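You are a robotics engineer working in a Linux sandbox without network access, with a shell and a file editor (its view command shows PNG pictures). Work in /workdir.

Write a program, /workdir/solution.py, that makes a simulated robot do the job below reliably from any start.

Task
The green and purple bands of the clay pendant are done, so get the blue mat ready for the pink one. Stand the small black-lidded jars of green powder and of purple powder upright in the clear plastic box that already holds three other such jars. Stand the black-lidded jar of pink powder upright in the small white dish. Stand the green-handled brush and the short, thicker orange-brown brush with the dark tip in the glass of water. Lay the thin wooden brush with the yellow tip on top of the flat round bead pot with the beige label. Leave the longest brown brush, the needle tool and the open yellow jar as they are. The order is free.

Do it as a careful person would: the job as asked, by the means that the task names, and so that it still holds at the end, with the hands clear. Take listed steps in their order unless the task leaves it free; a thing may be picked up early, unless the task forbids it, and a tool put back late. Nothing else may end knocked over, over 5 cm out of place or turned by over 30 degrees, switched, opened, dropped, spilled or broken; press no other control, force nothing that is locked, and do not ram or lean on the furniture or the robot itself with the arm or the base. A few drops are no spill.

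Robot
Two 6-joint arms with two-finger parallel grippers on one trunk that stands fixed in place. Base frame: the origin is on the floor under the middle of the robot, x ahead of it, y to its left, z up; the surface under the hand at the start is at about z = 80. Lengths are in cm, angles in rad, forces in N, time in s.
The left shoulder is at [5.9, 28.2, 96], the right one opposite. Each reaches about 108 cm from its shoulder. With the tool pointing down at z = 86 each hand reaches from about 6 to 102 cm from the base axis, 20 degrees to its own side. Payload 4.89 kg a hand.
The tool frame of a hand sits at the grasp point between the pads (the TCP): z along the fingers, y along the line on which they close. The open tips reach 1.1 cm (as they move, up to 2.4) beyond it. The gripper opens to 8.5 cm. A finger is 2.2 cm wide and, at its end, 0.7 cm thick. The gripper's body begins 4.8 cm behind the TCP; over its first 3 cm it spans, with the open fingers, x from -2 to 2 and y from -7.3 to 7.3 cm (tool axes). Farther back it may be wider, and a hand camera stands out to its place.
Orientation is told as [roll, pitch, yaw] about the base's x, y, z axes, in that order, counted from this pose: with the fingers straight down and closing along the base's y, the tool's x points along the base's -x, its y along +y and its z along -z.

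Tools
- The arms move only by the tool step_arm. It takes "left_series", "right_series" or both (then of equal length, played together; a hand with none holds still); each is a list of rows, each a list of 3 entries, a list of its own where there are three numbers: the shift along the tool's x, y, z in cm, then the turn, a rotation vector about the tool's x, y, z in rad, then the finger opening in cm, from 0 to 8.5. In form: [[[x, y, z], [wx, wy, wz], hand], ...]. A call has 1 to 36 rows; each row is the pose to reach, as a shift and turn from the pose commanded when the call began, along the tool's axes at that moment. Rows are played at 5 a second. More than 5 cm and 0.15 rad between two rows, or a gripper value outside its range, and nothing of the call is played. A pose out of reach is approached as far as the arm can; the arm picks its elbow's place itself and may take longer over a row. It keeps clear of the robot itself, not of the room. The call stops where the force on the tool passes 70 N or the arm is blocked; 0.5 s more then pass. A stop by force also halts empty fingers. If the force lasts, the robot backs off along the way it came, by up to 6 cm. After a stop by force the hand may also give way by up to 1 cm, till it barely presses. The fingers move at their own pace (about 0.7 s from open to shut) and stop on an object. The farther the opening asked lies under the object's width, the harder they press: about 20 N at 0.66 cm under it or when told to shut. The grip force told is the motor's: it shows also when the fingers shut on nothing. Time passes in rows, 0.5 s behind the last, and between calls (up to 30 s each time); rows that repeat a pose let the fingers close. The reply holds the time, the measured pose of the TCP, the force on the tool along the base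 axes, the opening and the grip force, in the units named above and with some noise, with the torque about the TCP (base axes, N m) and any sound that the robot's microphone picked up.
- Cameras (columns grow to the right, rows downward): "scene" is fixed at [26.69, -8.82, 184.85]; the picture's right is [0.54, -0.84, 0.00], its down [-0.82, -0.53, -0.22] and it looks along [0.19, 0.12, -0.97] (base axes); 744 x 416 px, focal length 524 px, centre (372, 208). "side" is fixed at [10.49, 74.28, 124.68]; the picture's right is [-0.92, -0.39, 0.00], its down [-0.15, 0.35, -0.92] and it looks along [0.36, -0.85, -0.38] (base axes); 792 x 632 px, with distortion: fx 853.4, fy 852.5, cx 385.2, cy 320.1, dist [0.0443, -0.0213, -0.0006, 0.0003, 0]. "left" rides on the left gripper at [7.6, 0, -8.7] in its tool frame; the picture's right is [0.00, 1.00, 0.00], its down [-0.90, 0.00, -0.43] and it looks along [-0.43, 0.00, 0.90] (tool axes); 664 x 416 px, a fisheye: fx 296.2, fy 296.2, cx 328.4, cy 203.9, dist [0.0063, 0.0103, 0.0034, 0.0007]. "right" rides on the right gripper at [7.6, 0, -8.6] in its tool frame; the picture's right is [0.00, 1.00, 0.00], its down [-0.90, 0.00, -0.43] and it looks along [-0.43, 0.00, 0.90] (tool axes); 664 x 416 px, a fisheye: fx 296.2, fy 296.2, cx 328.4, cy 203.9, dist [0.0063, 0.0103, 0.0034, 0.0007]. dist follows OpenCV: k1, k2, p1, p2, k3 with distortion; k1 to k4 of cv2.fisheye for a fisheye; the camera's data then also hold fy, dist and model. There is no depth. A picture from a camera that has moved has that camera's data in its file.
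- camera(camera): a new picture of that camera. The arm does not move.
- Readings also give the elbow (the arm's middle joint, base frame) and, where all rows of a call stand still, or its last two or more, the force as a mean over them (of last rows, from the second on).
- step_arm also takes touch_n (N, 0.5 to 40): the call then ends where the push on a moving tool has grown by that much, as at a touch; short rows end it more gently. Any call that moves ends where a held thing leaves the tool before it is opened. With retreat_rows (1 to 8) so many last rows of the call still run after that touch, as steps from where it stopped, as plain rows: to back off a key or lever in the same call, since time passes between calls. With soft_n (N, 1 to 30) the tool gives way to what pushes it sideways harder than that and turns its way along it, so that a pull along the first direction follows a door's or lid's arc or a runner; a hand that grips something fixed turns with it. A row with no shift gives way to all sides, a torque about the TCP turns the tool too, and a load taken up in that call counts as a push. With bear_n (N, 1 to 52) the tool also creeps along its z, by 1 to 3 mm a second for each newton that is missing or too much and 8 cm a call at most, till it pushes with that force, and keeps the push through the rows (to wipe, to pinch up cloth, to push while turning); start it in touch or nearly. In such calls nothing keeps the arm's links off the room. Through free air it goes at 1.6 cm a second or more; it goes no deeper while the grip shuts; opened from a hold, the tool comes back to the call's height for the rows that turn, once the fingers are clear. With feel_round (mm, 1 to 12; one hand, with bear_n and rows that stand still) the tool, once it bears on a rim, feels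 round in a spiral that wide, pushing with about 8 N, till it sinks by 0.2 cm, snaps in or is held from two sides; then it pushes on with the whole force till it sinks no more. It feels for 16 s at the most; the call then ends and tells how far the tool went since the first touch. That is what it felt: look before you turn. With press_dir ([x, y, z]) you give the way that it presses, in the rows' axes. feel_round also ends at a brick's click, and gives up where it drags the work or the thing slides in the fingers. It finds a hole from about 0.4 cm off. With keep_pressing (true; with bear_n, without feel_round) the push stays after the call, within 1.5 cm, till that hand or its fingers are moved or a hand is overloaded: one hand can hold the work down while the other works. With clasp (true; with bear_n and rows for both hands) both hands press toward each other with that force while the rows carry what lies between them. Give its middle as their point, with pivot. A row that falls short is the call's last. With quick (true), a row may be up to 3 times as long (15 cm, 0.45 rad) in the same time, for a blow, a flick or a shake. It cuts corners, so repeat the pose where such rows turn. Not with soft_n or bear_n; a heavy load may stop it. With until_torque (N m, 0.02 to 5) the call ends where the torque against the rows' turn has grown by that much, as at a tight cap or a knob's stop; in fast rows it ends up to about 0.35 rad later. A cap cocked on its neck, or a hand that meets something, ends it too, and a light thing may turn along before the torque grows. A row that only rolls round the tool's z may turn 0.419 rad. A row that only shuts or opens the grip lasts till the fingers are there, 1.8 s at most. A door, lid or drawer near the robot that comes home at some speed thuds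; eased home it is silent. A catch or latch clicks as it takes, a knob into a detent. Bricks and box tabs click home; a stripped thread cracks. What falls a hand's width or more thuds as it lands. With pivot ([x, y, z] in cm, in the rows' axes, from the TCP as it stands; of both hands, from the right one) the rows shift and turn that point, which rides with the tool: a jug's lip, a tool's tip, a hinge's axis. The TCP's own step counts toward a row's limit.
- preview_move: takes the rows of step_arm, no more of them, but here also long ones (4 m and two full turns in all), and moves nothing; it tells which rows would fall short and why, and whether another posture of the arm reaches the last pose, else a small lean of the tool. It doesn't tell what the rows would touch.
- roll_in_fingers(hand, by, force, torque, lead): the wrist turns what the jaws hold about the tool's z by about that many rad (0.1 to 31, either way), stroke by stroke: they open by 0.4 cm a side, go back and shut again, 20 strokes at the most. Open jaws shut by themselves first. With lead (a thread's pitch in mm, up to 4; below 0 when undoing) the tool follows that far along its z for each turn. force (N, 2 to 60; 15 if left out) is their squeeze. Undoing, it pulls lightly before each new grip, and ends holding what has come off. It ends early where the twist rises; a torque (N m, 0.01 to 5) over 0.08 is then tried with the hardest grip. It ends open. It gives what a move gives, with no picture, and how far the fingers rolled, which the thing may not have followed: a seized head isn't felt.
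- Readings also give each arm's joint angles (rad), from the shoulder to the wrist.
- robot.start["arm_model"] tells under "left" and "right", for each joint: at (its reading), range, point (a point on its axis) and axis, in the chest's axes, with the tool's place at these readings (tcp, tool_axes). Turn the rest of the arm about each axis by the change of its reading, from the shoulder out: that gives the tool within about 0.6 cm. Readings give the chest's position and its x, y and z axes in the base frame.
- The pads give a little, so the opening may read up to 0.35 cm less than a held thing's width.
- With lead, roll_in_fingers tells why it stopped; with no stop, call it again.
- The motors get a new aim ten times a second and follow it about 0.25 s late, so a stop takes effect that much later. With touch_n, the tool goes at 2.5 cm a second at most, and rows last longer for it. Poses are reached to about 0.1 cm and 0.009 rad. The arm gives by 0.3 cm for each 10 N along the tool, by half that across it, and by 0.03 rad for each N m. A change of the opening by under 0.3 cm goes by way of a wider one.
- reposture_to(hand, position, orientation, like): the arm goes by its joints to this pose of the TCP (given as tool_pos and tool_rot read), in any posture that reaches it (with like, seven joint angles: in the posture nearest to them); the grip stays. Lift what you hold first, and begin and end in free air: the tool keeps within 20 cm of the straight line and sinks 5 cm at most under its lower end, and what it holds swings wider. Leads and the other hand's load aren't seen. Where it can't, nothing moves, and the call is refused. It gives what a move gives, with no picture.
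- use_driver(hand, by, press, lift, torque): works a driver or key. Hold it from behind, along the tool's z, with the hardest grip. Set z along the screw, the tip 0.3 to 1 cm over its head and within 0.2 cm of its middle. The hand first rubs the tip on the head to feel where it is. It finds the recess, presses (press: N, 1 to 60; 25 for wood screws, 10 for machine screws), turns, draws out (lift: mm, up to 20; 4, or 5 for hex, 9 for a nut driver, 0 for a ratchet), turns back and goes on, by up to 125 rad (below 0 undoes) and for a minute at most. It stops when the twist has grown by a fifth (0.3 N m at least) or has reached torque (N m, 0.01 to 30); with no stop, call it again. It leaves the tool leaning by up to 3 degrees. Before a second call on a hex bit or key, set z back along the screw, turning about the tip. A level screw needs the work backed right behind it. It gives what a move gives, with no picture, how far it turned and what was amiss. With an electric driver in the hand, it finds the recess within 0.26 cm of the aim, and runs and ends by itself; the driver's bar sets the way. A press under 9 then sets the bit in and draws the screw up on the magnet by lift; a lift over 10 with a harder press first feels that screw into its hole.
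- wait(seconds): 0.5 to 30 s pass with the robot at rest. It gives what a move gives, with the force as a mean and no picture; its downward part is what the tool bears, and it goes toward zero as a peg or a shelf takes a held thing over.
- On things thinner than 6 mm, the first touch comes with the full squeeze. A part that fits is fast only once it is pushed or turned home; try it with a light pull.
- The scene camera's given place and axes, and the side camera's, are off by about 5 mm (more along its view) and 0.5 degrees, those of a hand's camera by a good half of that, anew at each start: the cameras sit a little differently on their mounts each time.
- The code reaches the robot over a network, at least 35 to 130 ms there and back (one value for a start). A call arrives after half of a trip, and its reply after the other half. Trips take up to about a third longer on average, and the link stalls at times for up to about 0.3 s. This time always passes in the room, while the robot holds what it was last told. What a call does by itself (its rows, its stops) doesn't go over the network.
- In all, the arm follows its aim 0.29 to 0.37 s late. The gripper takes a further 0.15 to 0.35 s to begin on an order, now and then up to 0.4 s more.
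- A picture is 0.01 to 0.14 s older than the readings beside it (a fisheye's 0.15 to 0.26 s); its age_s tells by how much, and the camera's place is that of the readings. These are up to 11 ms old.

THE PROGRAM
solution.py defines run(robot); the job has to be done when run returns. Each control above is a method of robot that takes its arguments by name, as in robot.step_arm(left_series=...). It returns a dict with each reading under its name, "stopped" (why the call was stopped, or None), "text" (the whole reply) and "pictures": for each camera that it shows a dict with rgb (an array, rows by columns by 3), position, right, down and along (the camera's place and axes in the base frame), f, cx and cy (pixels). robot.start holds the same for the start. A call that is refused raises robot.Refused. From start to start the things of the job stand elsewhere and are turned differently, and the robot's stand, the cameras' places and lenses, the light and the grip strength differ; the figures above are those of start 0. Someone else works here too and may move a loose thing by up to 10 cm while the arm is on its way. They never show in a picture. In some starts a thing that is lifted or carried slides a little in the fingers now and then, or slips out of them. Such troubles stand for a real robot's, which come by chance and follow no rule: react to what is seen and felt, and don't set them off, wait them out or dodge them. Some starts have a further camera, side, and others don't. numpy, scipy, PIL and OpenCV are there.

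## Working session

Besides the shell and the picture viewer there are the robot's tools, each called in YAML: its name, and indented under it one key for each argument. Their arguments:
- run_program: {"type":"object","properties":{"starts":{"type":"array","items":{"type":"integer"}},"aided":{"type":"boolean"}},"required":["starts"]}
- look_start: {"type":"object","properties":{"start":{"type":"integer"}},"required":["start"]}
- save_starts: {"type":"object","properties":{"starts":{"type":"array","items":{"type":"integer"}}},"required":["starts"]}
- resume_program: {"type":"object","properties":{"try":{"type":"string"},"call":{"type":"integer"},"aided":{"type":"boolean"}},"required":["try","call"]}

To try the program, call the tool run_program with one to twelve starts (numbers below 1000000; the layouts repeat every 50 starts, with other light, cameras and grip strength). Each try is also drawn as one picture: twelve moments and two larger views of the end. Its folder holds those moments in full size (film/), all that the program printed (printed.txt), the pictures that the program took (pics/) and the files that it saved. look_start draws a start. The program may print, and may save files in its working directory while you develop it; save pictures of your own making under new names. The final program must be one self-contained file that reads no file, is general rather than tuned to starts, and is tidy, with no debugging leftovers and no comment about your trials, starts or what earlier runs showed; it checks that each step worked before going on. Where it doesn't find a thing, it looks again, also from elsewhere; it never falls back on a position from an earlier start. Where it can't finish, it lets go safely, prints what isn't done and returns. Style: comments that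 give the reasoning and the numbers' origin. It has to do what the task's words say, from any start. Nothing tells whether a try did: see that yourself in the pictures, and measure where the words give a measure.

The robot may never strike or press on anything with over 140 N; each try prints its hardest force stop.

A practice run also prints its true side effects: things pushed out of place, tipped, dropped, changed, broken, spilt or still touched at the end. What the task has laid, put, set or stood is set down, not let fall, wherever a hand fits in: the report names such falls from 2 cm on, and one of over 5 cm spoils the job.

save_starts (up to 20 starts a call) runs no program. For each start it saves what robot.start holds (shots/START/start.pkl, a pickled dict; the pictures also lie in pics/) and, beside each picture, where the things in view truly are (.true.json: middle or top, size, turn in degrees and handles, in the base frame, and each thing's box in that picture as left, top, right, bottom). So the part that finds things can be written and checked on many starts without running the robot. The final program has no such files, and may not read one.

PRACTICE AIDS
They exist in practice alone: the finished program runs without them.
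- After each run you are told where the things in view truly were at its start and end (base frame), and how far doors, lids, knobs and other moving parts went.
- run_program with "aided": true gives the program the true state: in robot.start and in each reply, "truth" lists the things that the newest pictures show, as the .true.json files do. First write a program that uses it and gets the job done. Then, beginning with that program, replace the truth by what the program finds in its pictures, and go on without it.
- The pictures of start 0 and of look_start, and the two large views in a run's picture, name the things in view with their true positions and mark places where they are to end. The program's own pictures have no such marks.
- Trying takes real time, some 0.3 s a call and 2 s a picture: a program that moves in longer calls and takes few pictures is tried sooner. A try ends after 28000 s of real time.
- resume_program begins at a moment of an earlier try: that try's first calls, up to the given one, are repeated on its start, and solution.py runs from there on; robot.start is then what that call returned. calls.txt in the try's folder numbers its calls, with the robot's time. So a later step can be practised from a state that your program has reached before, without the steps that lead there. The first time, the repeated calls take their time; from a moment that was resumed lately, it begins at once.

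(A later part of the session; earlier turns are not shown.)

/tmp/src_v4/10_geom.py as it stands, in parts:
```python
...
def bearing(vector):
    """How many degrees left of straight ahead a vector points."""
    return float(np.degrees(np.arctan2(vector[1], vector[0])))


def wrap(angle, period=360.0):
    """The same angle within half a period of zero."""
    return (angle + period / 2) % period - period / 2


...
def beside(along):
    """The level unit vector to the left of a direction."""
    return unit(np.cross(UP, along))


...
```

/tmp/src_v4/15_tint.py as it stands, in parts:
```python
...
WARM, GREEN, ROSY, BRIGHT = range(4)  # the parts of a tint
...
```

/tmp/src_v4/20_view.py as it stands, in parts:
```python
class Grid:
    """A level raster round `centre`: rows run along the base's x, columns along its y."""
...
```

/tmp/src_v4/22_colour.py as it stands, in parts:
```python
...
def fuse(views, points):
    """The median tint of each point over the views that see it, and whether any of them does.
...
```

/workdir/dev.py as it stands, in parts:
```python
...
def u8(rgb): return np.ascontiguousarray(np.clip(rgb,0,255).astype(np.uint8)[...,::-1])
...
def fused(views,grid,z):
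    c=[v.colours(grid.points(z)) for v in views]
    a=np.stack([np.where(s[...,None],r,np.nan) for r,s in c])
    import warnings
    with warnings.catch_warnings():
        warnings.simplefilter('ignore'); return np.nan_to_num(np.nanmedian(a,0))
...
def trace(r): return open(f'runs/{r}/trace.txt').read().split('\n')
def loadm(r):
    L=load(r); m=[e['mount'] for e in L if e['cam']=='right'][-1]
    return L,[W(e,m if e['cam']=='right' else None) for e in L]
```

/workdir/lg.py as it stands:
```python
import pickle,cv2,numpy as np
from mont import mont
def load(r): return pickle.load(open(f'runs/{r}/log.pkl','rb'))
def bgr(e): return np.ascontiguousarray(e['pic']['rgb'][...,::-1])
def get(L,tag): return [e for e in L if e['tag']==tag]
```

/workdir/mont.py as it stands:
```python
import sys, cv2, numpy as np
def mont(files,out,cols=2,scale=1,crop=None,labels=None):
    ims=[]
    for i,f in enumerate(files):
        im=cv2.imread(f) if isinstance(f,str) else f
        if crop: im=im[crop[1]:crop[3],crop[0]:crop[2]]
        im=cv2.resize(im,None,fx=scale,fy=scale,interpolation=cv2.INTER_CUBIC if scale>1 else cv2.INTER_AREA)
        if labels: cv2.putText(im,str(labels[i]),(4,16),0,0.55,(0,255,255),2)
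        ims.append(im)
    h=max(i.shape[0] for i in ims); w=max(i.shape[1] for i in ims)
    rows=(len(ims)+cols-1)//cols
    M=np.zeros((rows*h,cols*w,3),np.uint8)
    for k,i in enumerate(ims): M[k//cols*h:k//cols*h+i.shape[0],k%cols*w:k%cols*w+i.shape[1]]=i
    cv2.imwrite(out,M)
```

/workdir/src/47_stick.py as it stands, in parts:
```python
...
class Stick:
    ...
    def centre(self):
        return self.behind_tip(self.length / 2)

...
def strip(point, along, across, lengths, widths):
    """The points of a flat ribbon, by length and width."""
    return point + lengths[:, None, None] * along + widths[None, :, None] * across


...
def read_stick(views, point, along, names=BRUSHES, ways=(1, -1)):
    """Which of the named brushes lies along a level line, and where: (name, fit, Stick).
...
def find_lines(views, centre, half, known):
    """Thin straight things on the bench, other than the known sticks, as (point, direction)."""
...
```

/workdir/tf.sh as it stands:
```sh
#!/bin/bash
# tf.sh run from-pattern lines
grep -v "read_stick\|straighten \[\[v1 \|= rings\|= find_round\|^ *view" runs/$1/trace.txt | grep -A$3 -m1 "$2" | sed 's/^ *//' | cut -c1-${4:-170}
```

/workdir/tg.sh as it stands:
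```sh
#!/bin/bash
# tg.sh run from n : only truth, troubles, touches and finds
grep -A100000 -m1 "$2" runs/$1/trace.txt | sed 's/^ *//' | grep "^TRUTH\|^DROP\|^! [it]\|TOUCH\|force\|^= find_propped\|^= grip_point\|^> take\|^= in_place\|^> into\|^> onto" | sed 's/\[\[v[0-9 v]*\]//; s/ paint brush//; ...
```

run_program:
  starts: [119,120,122,123,125]
  aided: true

```text
start 119: the program ran to its end; ended at 928 s after 438 calls; force stops 0; side effects: none; picture: runs/025_start119/film.png
truly, at the start (base frame, cm): green mica jar middle [60.0, -8.0, 81.8], turned 35.0 degrees; clear pigment box top [68.9, -25.6, 80.1], turned -116.0 degrees; purple mica jar middle [55.3, 24.9, 81.8], turned 92.0 degrees; pink mica jar middle [60.5, 18.1, 81.8], turned 28.0 degrees; mixing dish top [45.5, 25.7, 80.5], turned 108.0 degrees; thin paint brush middle [47.4, 6.7, 80.4], turned -69.0 degrees; water cup top [44.5, -6.9, 80.7], turned -90.0 degrees; round paint brush middle [41.2, 6.5, 80.4], turned 92.0 degrees; bead pot middle [57.2, 1.6, 80.7], turned 67.0 degrees; short paint brush middle [44.2, 4.5, 80.4], turned -79.0 degrees; green mica jar lid middle [60.0, -8.0, 83.0], turned 35.0 degrees; silver mica jar lid middle [67.3, -22.1, 81.9], turned 163.0 degrees; gold mica jar lid middle [63.8, -26.5, 83.0], turned -13.0 degrees; silver mica jar middle [66.9, -23.3, 81.9], turned 163.0 degrees; glitter pot lid middle [52.9, -7.2, 80.9], turned -70.0 degrees; letter stamp middle [63.4, -4.5, 80.5], turned 174.0 degrees
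truly, at the end (base frame, cm): green mica jar middle [72.2, -25.2, 81.8], turned 24.0 degrees; clear pigment box top [68.9, -25.6, 80.1], turned -116.0 degrees; purple mica jar middle [71.7, -20.8, 81.8], turned 97.0 degrees; pink mica jar middle [45.6, 25.8, 82.2], turned 28.0 degrees; mixing dish top [45.5, 25.7, 80.5], turned 108.0 degrees; thin paint brush middle [41.4, -7.6, 88.0], turned 0.0 degrees; water cup top [44.3, -7.0, 80.6], turned -88.0 degrees; round paint brush middle [57.4, 1.2, 81.8], turned 51.0 degrees; bead pot middle [57.4, 2.0, 80.7], turned 69.0 degrees; short paint brush middle [41.6, -7.0, 87.8], turned 0.0 degrees; glaze pot lid middle [58.0, -45.5, 84.3], turned 166.0 degrees; paper wipe middle [46.8, -52.8, 80.6]; clay scrap middle [54.0, -34.4, 84.6], turned 168.0 degrees; glaze pot middle [58.0, -45.5, 82.3], turned 166.0 degrees; clear plastic bag middle [53.8, -34.3, 84.5]; clay scrap middle [53.8, -34.6, 83.9], turned -124.0 degrees
Trying again: the box does not show under the hand.
Trouble: the purple jar does not show under the hand.
Trying again: the dish does not show under the hand.
Trouble: the yellow-tipped brush slipped out of the fingers.
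Trouble: the yellow-tipped brush slipped out of the fingers.
Trouble: the yellow-tipped brush slipped out of the fingers.
Trouble: the short brush does not show under the hand.
Trouble: the short brush slipped out of the fingers.
Trouble: the green brush does not show under the hand.
Trouble: the green brush slipped out of the fingers.

start 120: the program ran to its end; ended at 1291 s after 551 calls; force stops 0; side effects: brush used doesn't lie flat; picture: runs/025_start120/film.png
truly, at the start (base frame, cm): green mica jar middle [55.0, -8.0, 81.8], turned 35.0 degrees; clear pigment box top [63.9, -25.6, 80.1], turned -116.0 degrees; purple mica jar middle [50.3, 24.9, 81.8], turned 92.0 degrees; pink mica jar middle [55.5, 18.1, 81.8], turned 28.0 degrees; mixing dish top [40.8, 25.1, 80.5], turned 87.0 degrees; thin paint brush middle [42.4, 6.7, 80.4], turned -69.0 degrees; water cup top [39.5, -6.9, 80.6], turned -90.0 degrees; round paint brush middle [36.2, 6.5, 80.4], turned 92.0 degrees; bead pot middle [52.2, 1.6, 80.7], turned 67.0 degrees; short paint brush middle [39.2, 4.5, 80.4], turned -79.0 degrees; green mica jar lid middle [55.0, -8.0, 83.0], turned 35.0 degrees; glitter pot lid middle [47.9, -7.1, 80.9], turned -70.0 degrees; letter stamp middle [58.4, -4.5, 80.5], turned 174.0 degrees; glitter pot middle [47.9, -7.1, 80.6], turned -70.0 degrees; silver mica jar lid middle [62.3, -22.1, 81.9], turned 163.0 degrees; long paint brush middle [44.9, -10.8, 80.5], turned -7.0 degrees
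truly, at the end (base frame, cm): green mica jar middle [67.4, -25.3, 81.8], turned 26.0 degrees; clear pigment box top [63.9, -25.6, 80.1], turned -116.0 degrees; purple mica jar middle [66.1, -20.9, 81.8], turned 97.0 degrees; pink mica jar middle [40.8, 25.2, 82.2], turned 27.0 degrees; mixing dish top [40.8, 25.1, 80.5], turned 87.0 degrees; thin paint brush middle [36.4, -7.5, 88.0], turned -2.0 degrees; water cup top [39.4, -7.1, 80.6], turned -89.0 degrees; round paint brush middle [52.4, 1.6, 82.5], turned -30.0 degrees; bead pot middle [52.2, 1.6, 80.7], turned 67.0 degrees; short paint brush middle [36.6, -6.9, 87.8], turned -1.0 degrees; glaze pot lid middle [53.0, -45.5, 84.3], turned 166.0 degrees; glaze pot middle [53.0, -45.5, 82.3], turned 166.0 degrees; paper wipe middle [41.8, -52.8, 80.6]; clay scrap middle [49.0, -34.4, 84.6], turned 168.0 degrees; clear plastic bag middle [48.8, -34.3, 84.5]; clay scrap middle [48.8, -34.6, 83.9], turned -124.0 degrees
Trying again: the box does not show under the hand.
Trouble: the purple jar does not show under the hand.
Trying again: the dish does not show under the hand.
Trouble: the yellow-tipped brush slipped out of the fingers.
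Trouble: the fingers missed the yellow-tipped brush.
Trouble: the fingers missed the yellow-tipped brush.
Trouble: the fingers missed the yellow-tipped brush.
Trouble: the short brush does not show under the hand.
Trouble: the short brush slipped out of the fingers.
Trouble: the short brush had to be laid in the open first, for a better grip.
Trouble: the green brush does not show under the hand.
Trouble: the green brush slipped out of the fingers.
Trouble: the yellow-tipped brush is not to be seen.
Trouble: the yellow-tipped brush is not to be seen.
Not done: the yellow-tipped brush is not at the bead pot.

start 122: the program ran to its end; ended at 970 s after 457 calls; force stops 0; side effects: none; picture: runs/025_start122/film.png
truly, at the start (base frame, cm): green mica jar middle [65.0, -13.0, 81.8], turned 35.0 degrees; clear pigment box top [73.9, -30.7, 80.1], turned -116.0 degrees; purple mica jar middle [60.3, 19.9, 81.8], turned 92.0 degrees; pink mica jar middle [65.5, 13.1, 81.8], turned 28.0 degrees; mixing dish top [52.4, 20.6, 80.5], turned 96.0 degrees; thin paint brush middle [52.4, 1.7, 80.4], turned -69.0 degrees; water cup top [49.5, -11.9, 80.6], turned -90.0 degrees; round paint brush middle [46.2, 1.5, 80.4], turned 92.0 degrees; bead pot middle [62.2, -3.4, 80.7], turned 67.0 degrees; short paint brush middle [49.2, -0.5, 80.4], turned -79.0 degrees; purple mica jar lid middle [60.3, 19.9, 83.0], turned 92.0 degrees; clay scrap middle [59.0, -39.4, 84.6], turned 168.0 degrees; clear plastic bag middle [58.8, -39.3, 84.5]; gold mica jar lid middle [68.8, -31.5, 83.0], turned -13.0 degrees; clay scrap middle [58.8, -39.6, 83.9], turned -124.0 degrees; mixing dish middle [52.4, 20.6, 81.5], turned 96.0 degrees
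truly, at the end (base frame, cm): green mica jar middle [77.2, -30.9, 81.8], turned 24.0 degrees; clear pigment box top [73.9, -30.7, 80.1], turned -116.0 degrees; purple mica jar middle [77.1, -26.6, 81.8], turned 67.0 degrees; pink mica jar middle [52.2, 20.7, 82.2], turned 43.0 degrees; mixing dish top [52.4, 20.6, 80.5], turned 96.0 degrees; thin paint brush middle [46.5, -11.3, 88.0], turned 1.0 degrees; water cup top [49.4, -12.0, 80.6], turned -89.0 degrees; round paint brush middle [62.1, -3.3, 81.8], turned 95.0 degrees; bead pot middle [62.2, -3.4, 80.7], turned 67.0 degrees; short paint brush middle [46.6, -11.9, 87.8], turned 1.0 degrees; clay scrap middle [59.0, -39.4, 84.6], turned 168.0 degrees; glaze pot lid middle [63.0, -50.5, 84.3], turned 166.0 degrees; paper wipe middle [51.8, -57.8, 80.6]; clear plastic bag middle [58.8, -39.3, 84.5]; clay scrap middle [58.8, -39.6, 83.9], turned -124.0 degrees; clay scrap middle [59.2, -39.3, 83.2], turned -170.0 degrees
Trying again: the box does not show under the hand.
Trouble: the purple jar does not show under the hand.
Trying again: the dish does not show under the hand.
Trouble: the yellow-tipped brush slipped out of the fingers.
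Trouble: the fingers do not get down round the yellow-tipped brush.
Trouble: the fingers do not get down round the yellow-tipped brush.
Trouble: the fingers do not get down round the yellow-tipped brush.
Trouble: the yellow-tipped brush had to be laid in the open first, for a better grip.
Trouble: the short brush does not show under the hand.
Trouble: the short brush slipped out of the fingers.
Trouble: the green brush does not show under the hand.
Trouble: the green brush slipped out of the fingers.

start 123: the program ran to its end; ended at 1545 s after 617 calls; force stops 0; side effects: brush used tipped; brush short on the floor; brush short was dropped, not set down; brush used doesn't lie flat; picture: runs/025_start123/film.png
truly, at the start (base frame, cm): green mica jar middle [55.0, -8.0, 81.8], turned 35.0 degrees; clear pigment box top [63.9, -25.6, 80.1], turned -116.0 degrees; purple mica jar middle [50.3, 24.9, 81.8], turned 92.0 degrees; pink mica jar middle [55.5, 18.1, 81.8], turned 28.0 degrees; mixing dish top [38.6, 25.7, 80.5], turned -103.0 degrees; thin paint brush middle [42.4, 6.7, 80.4], turned -69.0 degrees; water cup top [39.5, -6.9, 80.7], turned -90.0 degrees; round paint brush middle [36.2, 6.5, 80.4], turned 92.0 degrees; bead pot middle [52.2, 1.6, 80.7], turned 67.0 degrees; short paint brush middle [39.2, 4.5, 80.4], turned -79.0 degrees; gold mica jar lid middle [58.8, -26.5, 83.0], turned -13.0 degrees; silver mica jar lid middle [62.3, -22.1, 81.9], turned 163.0 degrees; silver mica jar middle [61.9, -23.3, 81.9], turned 163.0 degrees; copper mica jar lid middle [62.7, -26.5, 81.9], turned -155.0 degrees; copper mica jar middle [63.2, -27.6, 81.9], turned -155.0 degrees; clear plastic box middle [63.9, -25.6, 81.8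], turned -116.0 degrees
truly, at the end (base frame, cm): green mica jar middle [67.5, -25.3, 81.8], turned 25.0 degrees; clear pigment box top [63.9, -25.6, 80.1], turned -116.0 degrees; purple mica jar middle [66.4, -21.2, 81.8], turned 111.0 degrees; pink mica jar middle [38.4, 25.8, 82.2], turned 28.0 degrees; mixing dish top [38.6, 25.7, 80.5], turned -103.0 degrees; thin paint brush middle [36.2, -6.9, 88.2], turned 179.0 degrees; water cup top [39.3, -7.1, 80.6], turned -88.0 degrees; round paint brush middle [36.2, -7.1, 89.1], turned 0.0 degrees; bead pot middle [52.2, 1.6, 80.7], turned 67.0 degrees; short paint brush middle [34.2, -0.5, 0.3], turned 148.0 degrees; glaze pot lid middle [53.0, -45.5, 84.3], turned 166.0 degrees; glaze pot middle [53.0, -45.5, 82.3], turned 166.0 degrees; paper wipe middle [41.8, -52.8, 80.6]; clay scrap middle [49.0, -34.4, 84.6], turned 168.0 degrees; clear plastic bag middle [48.8, -34.3, 84.5]; clay scrap middle [48.8, -34.6, 83.9], turned -124.0 degrees
Trying again: the box does not show under the hand.
Trouble: the purple jar does not show under the hand.
Trying again: the dish does not show under the hand.
Trouble: the yellow-tipped brush slipped out of the fingers.
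Trouble: the fingers missed the yellow-tipped brush.
Trouble: the fingers do not get down round the yellow-tipped brush.
Trouble: the fingers missed the yellow-tipped brush.
Trouble: the yellow-tipped brush had to be laid in the open first, for a better grip.
Trouble: the short brush does not show under the hand.
Trouble: the short brush slipped out of the fingers.
Trouble: the short brush slipped out of the fingers.
Trouble: the green brush does not show under the hand.
Trouble: the fingers missed the green brush.
Trouble: the fingers missed the green brush.
Trouble: the fingers missed the green brush.
Trouble: the fingers missed the green brush.
Trouble: the yellow-tipped brush is not to be seen.
Trouble: the green brush does not show under the hand.
Trouble: the fingers missed the green brush.
Trouble: the green brush is not to be seen.
Trouble: the yellow-tipped brush is not to be seen.
Not done: the yellow-tipped brush is not at the bead pot.

start 125: the program ran to its end; ended at 1775 s after 720 calls; force stops 0; side effects: needle tool was dropped, not set down; picture: runs/025_start125/film.png
truly, at the start (base frame, cm): green mica jar middle [55.0, -3.0, 81.8], turned 35.0 degrees; clear pigment box top [63.9, -20.6, 80.1], turned -116.0 degrees; purple mica jar middle [50.3, 29.9, 81.8], turned 92.0 degrees; pink mica jar middle [55.5, 23.1, 81.8], turned 28.0 degrees; mixing dish top [40.9, 30.1, 80.5], turned -2.0 degrees; thin paint brush middle [42.4, 11.7, 80.4], turned -69.0 degrees; water cup top [39.5, -1.9, 80.6], turned -90.0 degrees; round paint brush middle [36.2, 11.5, 80.4], turned 92.0 degrees; bead pot middle [52.2, 6.6, 80.7], turned 67.0 degrees; short paint brush middle [39.2, 9.5, 80.4], turned -79.0 degrees; purple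 mica jar lid middle [50.3, 29.9, 83.0], turned 92.0 degrees; gold mica jar lid middle [58.8, -21.5, 83.0], turned -13.0 degrees; silver mica jar lid middle [62.3, -17.1, 81.9], turned 163.0 degrees; silver mica jar middle [61.9, -18.3, 81.9], turned 163.0 degrees; copper mica jar lid middle [62.7, -21.5, 81.9], turned -155.0 degrees; gold mica jar middle [58.8, -21.5, 81.8], turned -13.0 degrees
truly, at the end (base frame, cm): green mica jar middle [66.9, -20.2, 81.8], turned 39.0 degrees; clear pigment box top [63.9, -20.6, 80.1], turned -116.0 degrees; purple mica jar middle [66.4, -16.1, 81.8], turned 97.0 degrees; pink mica jar middle [41.0, 30.3, 82.2], turned 28.0 degrees; mixing dish top [40.9, 30.1, 80.5], turned -2.0 degrees; thin paint brush middle [36.7, -3.2, 88.0], turned 12.0 degrees; water cup top [39.4, -1.9, 80.6], turned -88.0 degrees; round paint brush middle [52.6, 6.0, 81.8], turned 94.0 degrees; bead pot middle [52.6, 6.7, 80.7], turned 66.0 degrees; short paint brush middle [36.6, -1.8, 87.8], turned 1.0 degrees; glaze pot lid middle [53.0, -40.5, 84.3], turned 166.0 degrees; paper wipe middle [41.8, -47.8, 80.6]; glaze pot middle [53.0, -40.5, 82.3], turned 166.0 degrees; round clay blank middle [41.8, -59.2, 80.7], turned -90.0 degrees; baking tile middle [45.0, -62.5, 80.3], turned -87.0 degrees; clay scrap middle [49.0, -29.4, 84.6], turned 168.0 degrees
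Trying again: the box does not show under the hand.
Trouble: the purple jar does not show under the hand.
Trying again: the dish does not show under the hand.
Trouble: the yellow-tipped brush slipped out of the fingers.
Trouble: the fingers do not get down round the yellow-tipped brush.
Trouble: the fingers do not get down round the yellow-tipped brush.
Trouble: the fingers missed the yellow-tipped brush.
Trouble: the yellow-tipped brush had to be laid in the open first, for a better grip.
Trouble: the short brush does not show under the hand.
Trouble: the short brush slipped out of the fingers.
Trouble: the green brush does not show under the hand.
Trouble: the green brush is not to be seen.
Trouble: stopped in row 1 (right hand): the held thing left the tool; the commanded pose is now the measured one.
Trouble: the yellow-tipped brush had to be laid in the open first, for a better grip.
Trouble: the fingers missed the yellow-tipped brush.
Trouble: the yellow-tipped brush is not to be seen.
Trouble: the green brush slipped out of the fingers.
Trouble: the green brush had to be laid in the open first, for a better grip.
```

```bash
cd /workdir && ./tg.sh 025_start120 "^ *DROP" 34; echo ======; ./tg.sh 025_start125 "^ *DROP" 200 | grep -v "TRUTH thin\|TRUTH short" | head -90
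```

```text
DROP yellow-tipped brush
TRUTH thin [42.6  6.8 80.4] yaw -68.0 tilt 45
TRUTH round [42.  10.6 80.8] yaw 97.0 tilt 49
! take_brush Trouble('the yellow-tipped brush slipped out of the fingers')
propped [45.31 29.58 80.37] yaw=-0.2 el=-0 ) (6.3s)
> take_brush [ yellow-tipped brush]
grip 9.00 (0.0s)
#150 r t 327.9 [46.22, 29.59, 82.53] [ 0. -0.] w 1.88 4  5 : TOUCH 
! take_brush Trouble('the fingers missed the yellow-tipped brush')
propped [51.34 29.64 80.34] yaw=179.4 el=0 ) (6.9s)
> take_brush [ yellow-tipped brush]
grip 10.00 (0.1s)
#172 r t 384.6 [51.35, 29.7, 82.53] [  0. 180.] w 1.8 4  5 : TOUCH 
! take_brush Trouble('the fingers missed the yellow-tipped brush')
propped [51.38 29.7  80.19] yaw=179.5 el=0 ) (7.1s)
> take_brush [ yellow-tipped brush]
grip 15.00 (0.1s)
#193 r t 434.2 [56.5, 29.74, 82.56] [  0. 179.] w 1.8 4  6 : TOUCH 
! take_brush Trouble('the fingers missed the yellow-tipped brush')
propped None (6.7s)
> take_brush [ yellow-tipped brush]
grip 12.00 (0.0s)
#226 r t 504.6 [42.17, 8.68, 82.59] [ 0. 97.] w 1.84 4  6 : TOUCH 
TRUTH oval clay pendant [44.9 17.3 80.4] yaw -60.0 tilt 3
TRUTH round [41.9 10.7 80.9] yaw 97.0 tilt 46
TRUTH oval clay pendant [44.7 17.4 80.4] yaw -59.0 tilt 2
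TRUTH thin [43.1  7.  80.4] yaw -70.0 tilt 45
TRUTH round [39.7 11.4 82.2] yaw 97.0 tilt 45
TRUTH oval clay pendant [44.6 17.5 80.3] yaw -58.0 tilt 0
> onto_pot [ yellow-tipped brush False]
TRUTH round [39.7 11.5 89.7] yaw 97.0 tilt 46
TRUTH round [51.9  3.5 89.7] yaw 97.0 tilt 46
TRUTH round [52.   3.5 89.1] yaw 97.0 tilt 46
TRUTH round [52.1  3.5 89.7] yaw 97.0 tilt 45
======
DROP yellow-tipped brush
TRUTH round [40.1 14.5 80.4] yaw 106.0 tilt 0
! take_brush Trouble('the yellow-tipped brush slipped out of the fingers')
> take_brush [ yellow-tipped brush]
grip 10.00 (0.1s)
#150 r t 326.6 [40.24, 14.75, 82.87] [  0. 106.] w 1.84 4  6 : TOUCH 
! take_brush Trouble('the fingers do not get down round the yellow-tipped brush')
> take_brush [ yellow-tipped brush]
grip 12.00 (0.0s)
#170 r t 365.2 [40.65, 12.56, 82.99] [ -0. 106.] w 1.86 4  5 : TOUCH 
! take_brush Trouble('the fingers do not get down round the yellow-tipped brush')
> take_brush [ yellow-tipped brush]
grip 4.50 (0.0s)
#190 r t 402.9 [38.46, 19.84, 82.63] [  0. 106.] w 1.83 4  6 : TOUCH 
TRUTH round [40.1 14.5 80.4] yaw 106.0 tilt 43
! take_brush Trouble('the fingers missed the yellow-tipped brush')
propped [40.16 14.48 80.48] yaw=106.9 el=-0 ) (6.3s)
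> take_brush [ yellow-tipped brush]
grip 14.50 (0.1s)
#212 r t 451.0 [41.43, 10.39, 82.53] [ -0. 107.] w 1.75 4  7 : TOUCH 
TRUTH round [40.2 14.5 81.4] yaw 107.0 tilt 48
TRUTH round [38.  14.5 82.9] yaw 107.0 tilt 48
TRUTH round [38.1 14.4 90.6] yaw 107.0 tilt 48
TRUTH round [50.9 22.7 90.6] yaw 110.0 tilt 48
TRUTH round [51.  22.9 83.5] yaw 110.0 tilt 48
TRUTH round [51.  22.7 82.7] yaw 110.0 tilt 48
#219 r t 467.9 [52.48, 18.77, 82.79] [ -0. 110.] w 0.58 2.5  7 : TOUCH 
TRUTH round [51.  22.8 81.7] yaw 110.0 tilt 48
TRUTH round [50.5 22.5 80.7] yaw 111.0 tilt 16
! take_brush Trouble('the yellow-tipped brush had to be laid in the open first, for a better grip')
TRUTH round [50.5 22.5 80.4] yaw 111.0 tilt 0
> take_brush [ short brush]
! take_brush Trouble('the short brush does not show under the hand')
> take_brush [ short brush]
grip 11.50 (0.0s)
#241 r t 517.2 [38.76, 11.6, 82.54] [ -0. -79.] w 1.81 4  6 : TOUCH 
> into_glass [ short brush False]
DROP short brush
! into_glass Trouble('the short brush slipped out of the fingers')
= in_place [ short brush] -> False (0.7s)
= in_place [ short brush] -> False (0.5s)
> take_brush [ short brush]
grip 11.50 (0.0s)
#269 r t 577.2 [41.05, 10.12, 82.53] [  0. -47.] w 1.79 4  6 : TOUCH 
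> into_glass [ short brush False]
#280 r t 599.7 [38.08, -1.88, 91.65] [66.  0.] w 0.61 2  11 : TOUCH 
= in_place [ short brush] -> True (0.6s)
> take_brush [ green brush]
! take_brush Trouble('the green brush does not show under the hand')
propped None (6.6s)
propped None (26.3s)
propped None (25.7s)
= in_place [ short brush] -> True (0.5s)
= in_place [ green brush] -> False (0.5s)
= in_place [ green brush] -> False (0.5s)
= in_place [ yellow-tipped brush] -> False (0.0s)
= in_place [ yellow-tipped brush] -> False (0.0s)
= in_place [ pink jar] -> True (0.0s)
= in_place [ green jar] -> True (0.1s)
= in_place [ purple jar] -> True (0.1s)
propped [50.43 22.49 80.6 ] yaw=110.3 el=-1 ) (26.6s)
> take_brush [ yellow-tipped brush]
grip 9.50 (0.1s)
#391 r t 915.8 [50.29, 22.85, 82.52] [ -1. 111.] w 1.8 4  7 : TOUCH 
TRUTH round [50.1 22.3 80.4] yaw 110.0 tilt 6
TRUTH needle tool [51.6 13.4 80.5] yaw -36.0 tilt 0
! take_brush Trouble('stopped in row 1 (right hand): the held thing left the tool; the commanded pose is now t
TRUTH round [50.1 22.3 80.4] yaw 110.0 tilt 0
propped [50.17 22.45 80.47] yaw=110.5 el=-0 ) (6.8s)
> take_brush [ yellow-tipped brush]
grip 15.00 (0.1s)
#413 r t 964.8 [52.06, 17.58, 82.55] [ -0. 111.] w 1.83 4  7 : TOUCH 
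TRUTH round [50.2 22.4 92.8] yaw 111.0 tilt 1
TRUTH round [50.1 18.2 92.8] yaw 20.0 tilt 1
TRUTH round [40.1 10.6 92.6] yaw -70.0 tilt 1
TRUTH round [40.  10.6 82.4] yaw -70.0 tilt 1
TRUTH round [40.2 10.4 81.5] yaw -70.0 tilt 2
#420 r t 987.1 [38.44, 15.27, 82.55] [  0. -70.] w 0.52 2.5  8 : TOUCH 
TRUTH round [40.2 10.5 80.4] yaw -70.0 tilt 1
! take_brush Trouble('the yellow-tipped brush had to be laid in the open first, for a better grip')
propped [54.81 10.98 80.91] yaw=144.3 el=-2 ) (6.3s)
> take_brush [ yellow-tipped brush]
grip 13.00 (0.1s)
#442 r t 1042.5 [57.28, 9.28, 82.58] [ -2. 144.] w 1.83 4  7 : TOUCH 
! take_brush Trouble('the fingers missed the yellow-tipped brush')
TRUTH needle tool [51.4 13.4 91. ] yaw -36.0 tilt 0
TRUTH needle tool [51.6 13.2 94.1] yaw -36.0 tilt 0
TRUTH needle tool [51.4 13.5 80.7] yaw -42.0 tilt 3
= in_place [ yellow-tipped brush] -> False (0.0s)
= in_place [ yellow-tipped brush] -> False (0.0s)
```

```bash
cd /workdir && cat > rv.py <<'Q'
# searches(run): list of (name, near, view numbers) for each look_round in search
from dev import *
import re
def searches(r):
    out=[]; cur=None
    for l in trace(r):
        s=l.strip()
        m=re.match(r'> search \[ (.*? (?:brush|jar|pot)|glass|dish) (.*)\]$',s)
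        if m: cur=[m.group(1),m.group(2),[]]; out.append(cur); d=len(l)-len(l.lstrip())
        elif cur and s.startswith('view') : cur[2].append(int(s.split()[1]))
        elif cur and s and len(l)-len(l.lstrip())<=d: cur=None
    return out
def plan(views,c,half=16,z=80.4):
    return u8(fused(views,Grid(c,half,0.08),z))[::-1,::-1]
Q
python - <<'Q'
from rv import *
ims=[]
for r,picks in (('025_start120',[0]),('025_start125',[2,4,7])):
    L,V_=loadm(r); S=[s for s in searches(r) if 'brush' in s[0]]
    print(r,[(i,s[0][:5],s[1],s[2][0],len(s[2])) for i,s in enumerate(S)])
Q
```

```text
025_start120 [(0, 'yello', '[47.5  23.22 80.1 ]', 41, 3), (1, 'yello', '[46.22 29.59 80.1 ]', 48, 3), (2, 'yello', '[51.29 29.79 80.1 ]', 55, 3), (3, 'yello', '[56.5  29.74 80.1 ]', 62, 9), (4, 'short', '[35.66  7.19 80.1 ]', 83, 3), (5, 'short', '[45.47  1.25 80.1 ]', 93, 3), (6, 'short', '[57.64 25.81 80.1 ]', 97, 3), (7, 'green', '[46.42 15.98 80.1 ]', 109, 3), (8, 'green', '[41.1 -2.8 80.1]', 119, 3), (9, 'yello', 'None', 145, 12), (10, 'yello', 'None', 172, 12)]
025_start125 [(0, 'yello', '[47.37 27.98 80.1 ]', 41, 3), (1, 'yello', '[40.24 14.75 80.1 ]', 48, 3), (2, 'yello', '[40.65 12.56 80.1 ]', 55, 3), (3, 'yello', '[38.5 19.8 80.1]', 62, 3), (4, 'short', '[35.83 12.16 80.1 ]', 70, 3), (5, 'short', '[43.79  7.59 80.1 ]', 80, 3), (6, 'green', '[46.56 20.78 80.1 ]', 92, 15), (7, 'yello', 'None', 125, 6), (8, 'yello', '[50.19 22.79 80.1 ]', 135, 3), (9, 'yello', '[38.41 15.11 80.1 ]', 142, 3), (10, 'yello', '[57.27  9.27 80.1 ]', 155, 9), (11, 'yello', '[52.31  6.63 80.1 ]', 175, 15), (12, 'green', 'None', 190, 6), (13, 'green', '[38.   18.16 80.1 ]', 197, 3), (14, 'green', '[51.04 31.19 80.1 ]', 201, 3), (15, 'yello', 'None', 227, 6)]
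```

```bash
cd /workdir && python - <<'Q'
from rv import *
ims=[]
for r,v0,n,c in (('025_start120',41,3,(46,14)),('025_start125',62,3,(44,16)),('025_start125',125,6,(46,18)),('025_start125',142,3,(44,14))):
    L,V_=loadm(r); vs=V_[v0:v0+n]; ims.append(plan(vs,c))
    T=L[v0]['truth']; print(r,v0,[(k[:5],T[k]['centre'],T[k].get('yaw')) for k in T if 'paint' in k and 'long' not in k])
    for p,a in find_lines(vs,np.array(c),15,[]):
        n_,f,s=read_stick(vs,p,a); print('   ',n_,round(f,2),s.centre[:2],round(bearing(s.along)), 'as yellow',round(read_stick(vs,p,a,['yellow-tipped brush'])[1],2))
cv2.imwrite('/tmp/a.png',np.hstack(ims))
Q
```

```text
025_start120 41 [('thin ', [42.6, 6.8, 80.4], -68.0), ('round', [42.0, 10.6, 80.8], 97.0), ('short', [39.2, 4.5, 80.4], -79.0)]
    short brush 0.67 [39.17  4.45] -79 as yellow 0.41
    needle tool 0.48 [51.89  8.75] -30 as yellow 0.16
    green brush 0.39 [34.95 20.15] 90 as yellow 0.13
    yellow-tipped brush 0.42 [41.95 10.48] 97 as yellow 0.42
    green brush 0.24 [41.91  7.99] -71 as yellow -0.03
    green brush 0.26 [55.67  8.26] 80 as yellow -0.01
    needle tool -0.14 [39.77  2.9 ] 89 as yellow -0.18
    needle tool -0.16 [48.14  3.36] -119 as yellow -0.2
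025_start125 62 [('thin ', [41.5, 11.4, 80.4], -74.0), ('round', [40.1, 14.5, 80.4], 106.0), ('short', [39.2, 9.5, 80.4], -79.0)]
    short brush 0.67 [39.2  9.4] -79 as yellow 0.35
    long brush 0.53 [41.21 11.19] -73 as yellow 0.47
    needle tool 0.65 [51.74 13.91] 149 as yellow 0.18
    long brush 0.25 [34.75 20.9 ] 90 as yellow 0.26
    yellow-tipped brush 0.25 [34.73 24.4 ] 89 as yellow 0.25
    green brush 0.16 [57.08 20.67] -101 as yellow -0.11
    short brush 0.02 [38.78 16.26] -89 as yellow -0.01
    green brush 0.02 [38.35 21.72] -57 as yellow -0.06
025_start125 125 [('thin ', [52.2, 19.6, 80.7], -69.0), ('round', [50.5, 22.5, 80.4], 111.0), ('short', [36.6, -1.8, 87.8], 0.0)]
    yellow-tipped brush 0.44 [50.53 22.67] 111 as yellow 0.44
    needle tool 0.58 [51.25 14.16] -31 as yellow 0.11
    green brush 0.35 [34.93 25.4 ] -90 as yellow 0.14
    green brush 0.09 [56.65 20.19] -101 as yellow -0.04
    green brush -0.04 [56.69 11.15] 125 as yellow -0.1
    short brush -0.01 [55.83 12.27] 161 as yellow -0.05
    needle tool -0.05 [52.72 17.08] -81 as yellow -0.12
    green brush -0.11 [52.14 14.15] -139 as yellow -0.19
025_start125 142 [('thin ', [39.0, 13.5, 80.8], 110.0), ('round', [40.1, 10.4, 80.4], -70.0), ('short', [36.6, -1.8, 87.8], 0.0)]
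    yellow-tipped brush 0.29 [55.07 10.96] 144 as yellow 0.29
    green brush 0.52 [39.01 13.57] 110 as yellow 0.2
    green brush 0.36 [34.66  5.3 ] -91 as yellow 0.18
    green brush 0.36 [34.66  4.95] -90 as yellow 0.27
    needle tool 0.2 [59.22  3.54] -94 as yellow -0.08
    green brush 0.09 [55.48 13.63] 77 as yellow -0.13
    green brush -0.07 [47.47 12.08] -72 as yellow -0.17
    needle tool -0.09 [74.41  6.  ] 161 as yellow -0.12
```

View /tmp/a.png

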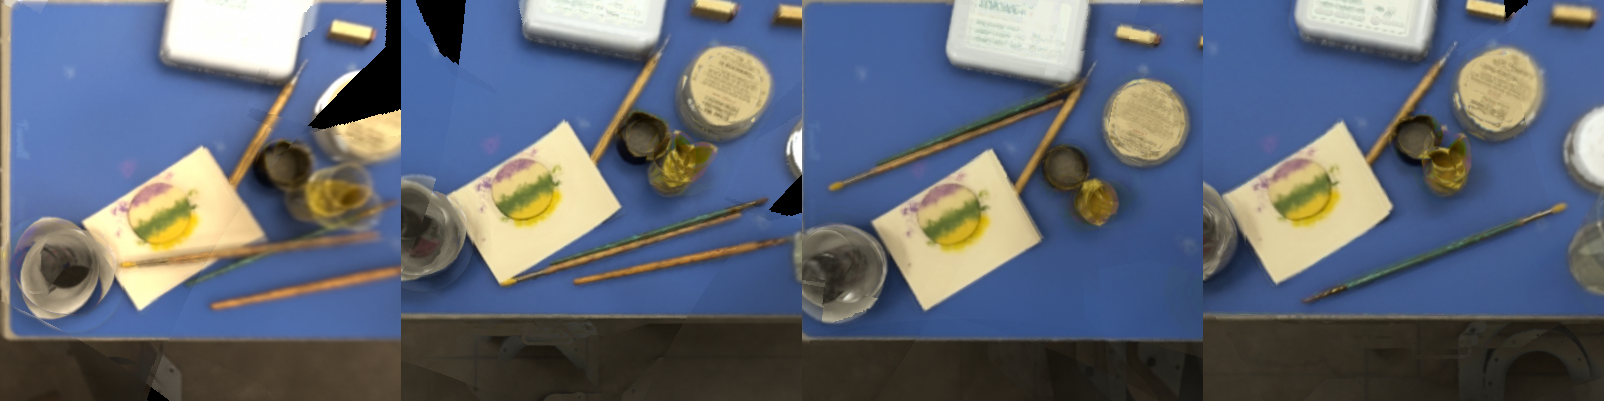

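```bash
cd /workdir && ./tg.sh 025_start123 "^ *DROP" 300 | grep -v "^= in_place.*jar" | awk '!/^TRUTH/ {for(k in t) print t[k]; delete t; print; next} {t[$2]=$0}' | head -84
```

```text
DROP yellow-tipped brush
TRUTH round [41.9 11.6 80.8] yaw 96.0 tilt 88
! take_brush Trouble('the yellow-tipped brush slipped out of the fingers')
propped [51.24 29.63 80.31] yaw=179.5 el=0 ) (6.9s)
> take_brush [ yellow-tipped brush]
grip 10.00 (0.1s)
#149 r t 331.2 [51.5, 29.56, 82.55] [  0. 179.] w 1.79 4  5 : TOUCH 
! take_brush Trouble('the fingers missed the yellow-tipped brush')
propped [51.26 29.66 80.23] yaw=179.2 el=1 ) (6.1s)
> take_brush [ yellow-tipped brush]
grip 5.00 (0.1s)
#170 r t 381.3 [46.18, 29.75, 82.57] [  1. 179.] w 1.81 4  5 : TOUCH 
! take_brush Trouble('the fingers do not get down round the yellow-tipped brush')
propped [51.16 29.55 80.32] yaw=179.4 el=0 ) (6.7s)
> take_brush [ yellow-tipped brush]
grip 15.00 (0.1s)
#190 r t 429.3 [56.5, 29.65, 82.53] [  0. 180.] w 1.81 4  6 : TOUCH 
! take_brush Trouble('the fingers missed the yellow-tipped brush')
propped None (7.0s)
> take_brush [ yellow-tipped brush]
grip 14.50 (0.1s)
#223 r t 501.6 [42.27, 7.29, 82.53] [-0. 96.] w 1.85 4  6 : TOUCH 
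TRUTH round [52.2 18.1 82.1] yaw 100.0 tilt 83
TRUTH thin [53.  13.2 81.7] yaw -80.0 tilt 3
#230 r t 516.5 [52.93, 13.81, 83.1] [  0. 100.] w 0.5 2.5  5 : TOUCH 
TRUTH round [52.2 18.1 81. ] yaw 100.0 tilt 90
TRUTH thin [53.  13.2 80.9] yaw -80.0 tilt 2
! take_brush Trouble('the yellow-tipped brush had to be laid in the open first, for a better grip')
> take_brush [ short brush]
! take_brush Trouble('the short brush does not show under the hand')
> take_brush [ short brush]
grip 11.50 (0.0s)
#251 r t 562.3 [38.84, 6.59, 82.53] [ -0. -79.] w 1.79 4  6 : TOUCH 
> into_glass [ short brush False]
TRUTH short [39.   4.6 89.5] yaw -79.0 tilt 2
TRUTH brush water glass [39.3 -7.1 83.9] yaw -88.0 tilt 0
DROP short brush
TRUTH short [43.3  2.7 80.4] yaw -47.0 tilt 0
! into_glass Trouble('the short brush slipped out of the fingers')
= in_place [ short brush] -> False (0.5s)
TRUTH long [ 44.9 -11.   80.5] yaw -6.0 tilt 0
= in_place [ short brush] -> False (0.6s)
> take_brush [ short brush]
grip 11.50 (0.0s)
#279 r t 619.6 [41.73, 4.36, 82.54] [  0. -47.] w 1.83 4  6 : TOUCH 
> into_glass [ short brush False]
TRUTH short [34.2 -0.5  0.3] yaw 148.0 tilt 45
! into_glass Trouble('the short brush slipped out of the fingers')
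= in_place [ short brush] -> False (0.6s)
= in_place [ short brush] -> False (0.5s)
propped None (5.5s)
propped [51.94 18.89 81.12] yaw=101.0 el=-0 ) (26.0s)
> take_brush [ short brush]
grip 11.50 (0.0s)
> into_glass [ short brush False]
TRUTH round [37.6 -7.  91.2] yaw 0.0 tilt 90
TRUTH thin [35.3 -7.  95.6] yaw -180.0 tilt 69
#329 r t 750.9 [38.23, -7.01, 92.52] [66. -1.] w 0.49 2  8 : TOUCH 
TRUTH round [36.2 -7.1 89.1] yaw 0.0 tilt 90
TRUTH thin [36.2 -6.9 88.2] yaw 179.0 tilt 55
= in_place [ short brush] -> True (0.5s)
> take_brush [ green brush]
! take_brush Trouble('the green brush does not show under the hand')
propped [34.92 15.21 80.26] yaw=-90.2 el=-1 ) (5.8s)
> take_brush [ green brush]
grip 11.50 (0.0s)
#359 r t 825.5 [34.91, 17.63, 82.56] [ -1. -90.] w 1.79 4  5 : TOUCH 
! take_brush Trouble('the fingers missed the green brush')
propped [34.84 16.87 80.25] yaw=89.8 el=-0 ) (6.4s)
> take_brush [ green brush]
grip 13.00 (0.0s)
#374 r t 860.6 [34.8, 13.03, 82.54] [-0. 90.] w 1.8 4  5 : TOUCH 
! take_brush Trouble('the fingers missed the green brush')
propped [34.67 -0.1  80.2 ] yaw=89.8 el=-0 ) (6.5s)
> take_brush [ green brush]
grip 3.50 (0.0s)
#390 r t 903.1 [34.62, 5.46, 82.52] [ 0. 90.] w 1.83 4  5 : TOUCH 
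! take_brush Trouble('the fingers missed the green brush')
propped [34.76 -0.1  80.23] yaw=-90.6 el=-0 ) (6.8s)
> take_brush [ green brush]
grip 10.00 (0.0s)
#405 r t 941.3 [34.77, 0.69, 82.53] [  0. -90.] w 1.85 4  6 : TOUCH 
! take_brush Trouble('the fingers missed the green brush')
= in_place [ green brush] -> True (0.7s)
```

```bash
cd /workdir && ./tf.sh 025_start125 "#442 " 12 120; echo; ./tf.sh 025_start123 "#279 " 16 120; grep -m1 -c "needle" runs/025_start125/trace.txt; ./tf.sh 025_start125 "#391 " 6 140
```

```text
#442 r t 1042.5 [57.28, 9.28, 82.58] [ -2. 144.] w 1.83 F [0.1, -0.7, 0.3] 4  7 : TOUCH 
#443 r t 1044.6 [57.27, 9.27, 82.6] [ -2. 144.] w 0.12 F [0.7, 0.8, 0.9]   
! take_brush Trouble('the fingers missed the yellow-tipped brush')
> let_go []
#444 r t 1046.3 [57.14, 9.28, 93.16] [ -2. 144.] w 0.12 F [-0.1, 0.3, 0.2]   
TRUTH needle tool [51.4 13.4 91. ] yaw -36.0 tilt 0
> inspect [ bead pot [short brush purple jar yellow-tipped brush green jar pink jar]]
> search [ bead pot [52.2   6.63 81.55]]
#445 r t 1047.7 [57.29, 9.14, 96.26] [ -2. 144.] w 0.12 F [0.5, 0.2, 0.5]   
TRUTH needle tool [51.6 13.2 94.1] yaw -36.0 tilt 0
#446 r t 1050.6 [52.01, 4.26, 101.56] [-8. 85.] w 8.53 F [-0.6, -0.7, 0.6]   heard: thud
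#448 r t 1054.7 [49.68, 6.66, 101.9] [-8.  0.] w 8.53 F [-1.1, 0.6, 0.6]   
TRUTH needle tool [51.4 13.5 80.7] yaw -42.0 tilt 3

#279 r t 619.6 [41.73, 4.36, 82.54] [  0. -47.] w 1.83 F [-0.7, -0.6, -0.2] 4  6 : TOUCH 
#280 r t 621.7 [41.72, 4.35, 82.58] [  0. -47.] w 0.6 F [-0.7, 0.7, -0.6]   
> into_glass [ short brush False]
= glass_pose [ [39.3  -7.06 87.7 ]] -> [0 [40.6  -7.06 80.8 ]] (0.0s)
#281 r t 623.4 [41.69, 4.33, 91.75] [  0. -47.] w 0.6 F [0.7, 0.3, 0.0]   
TRUTH short paint brush [43.2  2.7 89.6] yaw -47.0 tilt 1
#282 r t 625.6 [40.45, -5.28, 99.78] [ 0. -7.] w 0.02 F [-0.2, -0.1, 0.5]   9 : the held thing left the tool heard: thud
TRUTH short paint brush [34.2 -0.5  0.3] yaw 148.0 tilt 45
! into_glass Trouble('the short brush slipped out of the fingers')
> let_go []
> inspect [ glass [green jar short brush pink jar purple jar]]
> search [ glass [39.3  -7.06 87.7 ]]
#283 r t 628.3 [39.11, -6.83, 96.0] [ -8. -60.] w 8.54 F [-0.2, 1.1, 0.1]   
#285 r t 632.3 [39.17, -7.15, 96.16] [-8. 25.] w 8.54 F [1.1, 0.7, -0.5]   
#287 r t 636.2 [39.24, -7.28, 96.2] [ -8. 110.] w 8.54 F [0.5, -0.5, -0.2]   
= find_standing [[v90 v91 v92] [39.27 -7.06 87.7 ] short brush] -> None (0.6s)
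= in_place [ short brush] -> False (0.6s)
1
#391 r t 915.8 [50.29, 22.85, 82.52] [ -1. 111.] w 1.8 F [-0.5, -0.4, -0.4] 4  7 : TOUCH 
#392 r t 917.3 [50.19, 22.79, 82.56] [ -1. 110.] w 0.92 F [-0.4, -0.6, -0.3]   1 : the held thing left the tool 
TRUTH thin paint brush [51.6 19.4 80.7] yaw -70.0 tilt 138
TRUTH round paint brush [50.1 22.3 80.4] yaw 110.0 tilt 6
TRUTH needle tool [51.6 13.4 80.5] yaw -36.0 tilt 0
! take_brush Trouble('stopped in row 1 (right hand): the held thing left the tool; the commanded pose is now the measured one')
> let_go []
```

```bash
cd /workdir && cat > t_edge.py <<'Q'
from rv import *
import collections
res=collections.defaultdict(list)
for r,v0,n,c in (('025_start120',41,3,(46,18)),('025_start123',41,3,(44,16)),('025_start125',142,3,(44,14)),('025_start119',41,3,(48,12)),('025_start122',41,3,(53,6)),('023_start104',34,3,(45,3)),('024_start107',30,3,(40,6))):
    L,V_=loadm(r); vs=V_[v0:v0+n]; T=L[v0]['truth']; pot=T3(L,v0,'bead pot')
    for views in [vs]+[[v] for v in vs]:
        for p,a in find_lines(views,np.array(c),15,[]):
            sh,seen=fuse(views,strip(p,a,beside(a),np.arange(-6,6,0.5),np.array([-0.8,0.8])))
            d=np.median(sh[...,BRIGHT],0).min()
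            edge=(abs(p[0]-pot[0]+17.4)<1 and abs(a[0])<0.1) or (abs(p[1]-pot[1]-28)<1.2 and abs(a[1])<0.1)
            br=any(abs((T3(L,v0,k)-p)@beside(a))<0.6 and abs(wrap(bearing(a)-T[k]['yaw'],180))<5 for k in T if 'paint' in k)
            res['edge' if edge else 'brush' if br else 'other'].append(d)
for k,v in res.items(): print(k,len(v),np.percentile(v,[0,5,25,50,75,95,100]))
Q
python t_edge.py
```

```text
brush 63 [-0.54 -0.44 -0.28 -0.15 -0.1   0.06  0.38]
edge 48 [-1.38 -1.29 -0.84 -0.71 -0.64 -0.5   0.16]
other 113 [-1.76 -0.58 -0.31 -0.21 -0.1   0.03  0.2 ]
```

```bash
cd /workdir && sed -i 's/d=np.median(sh\[...,BRIGHT\],0).min()/d=(((sh[...,BRIGHT]<-0.35)\&~mat_blue(sh)).sum(0)\/np.maximum(seen.sum(0),1)).max()/; s/\[-0.8,0.8\]/[-1.0,1.0]/' t_edge.py && python t_edge.py
```

```text
brush 63 [0.   0.   0.   0.   0.08 0.25 0.29]
edge 48 [0.   0.74 1.   1.   1.   1.   1.  ]
other 113 [0.   0.   0.04 0.21 0.29 0.58 1.  ]
```

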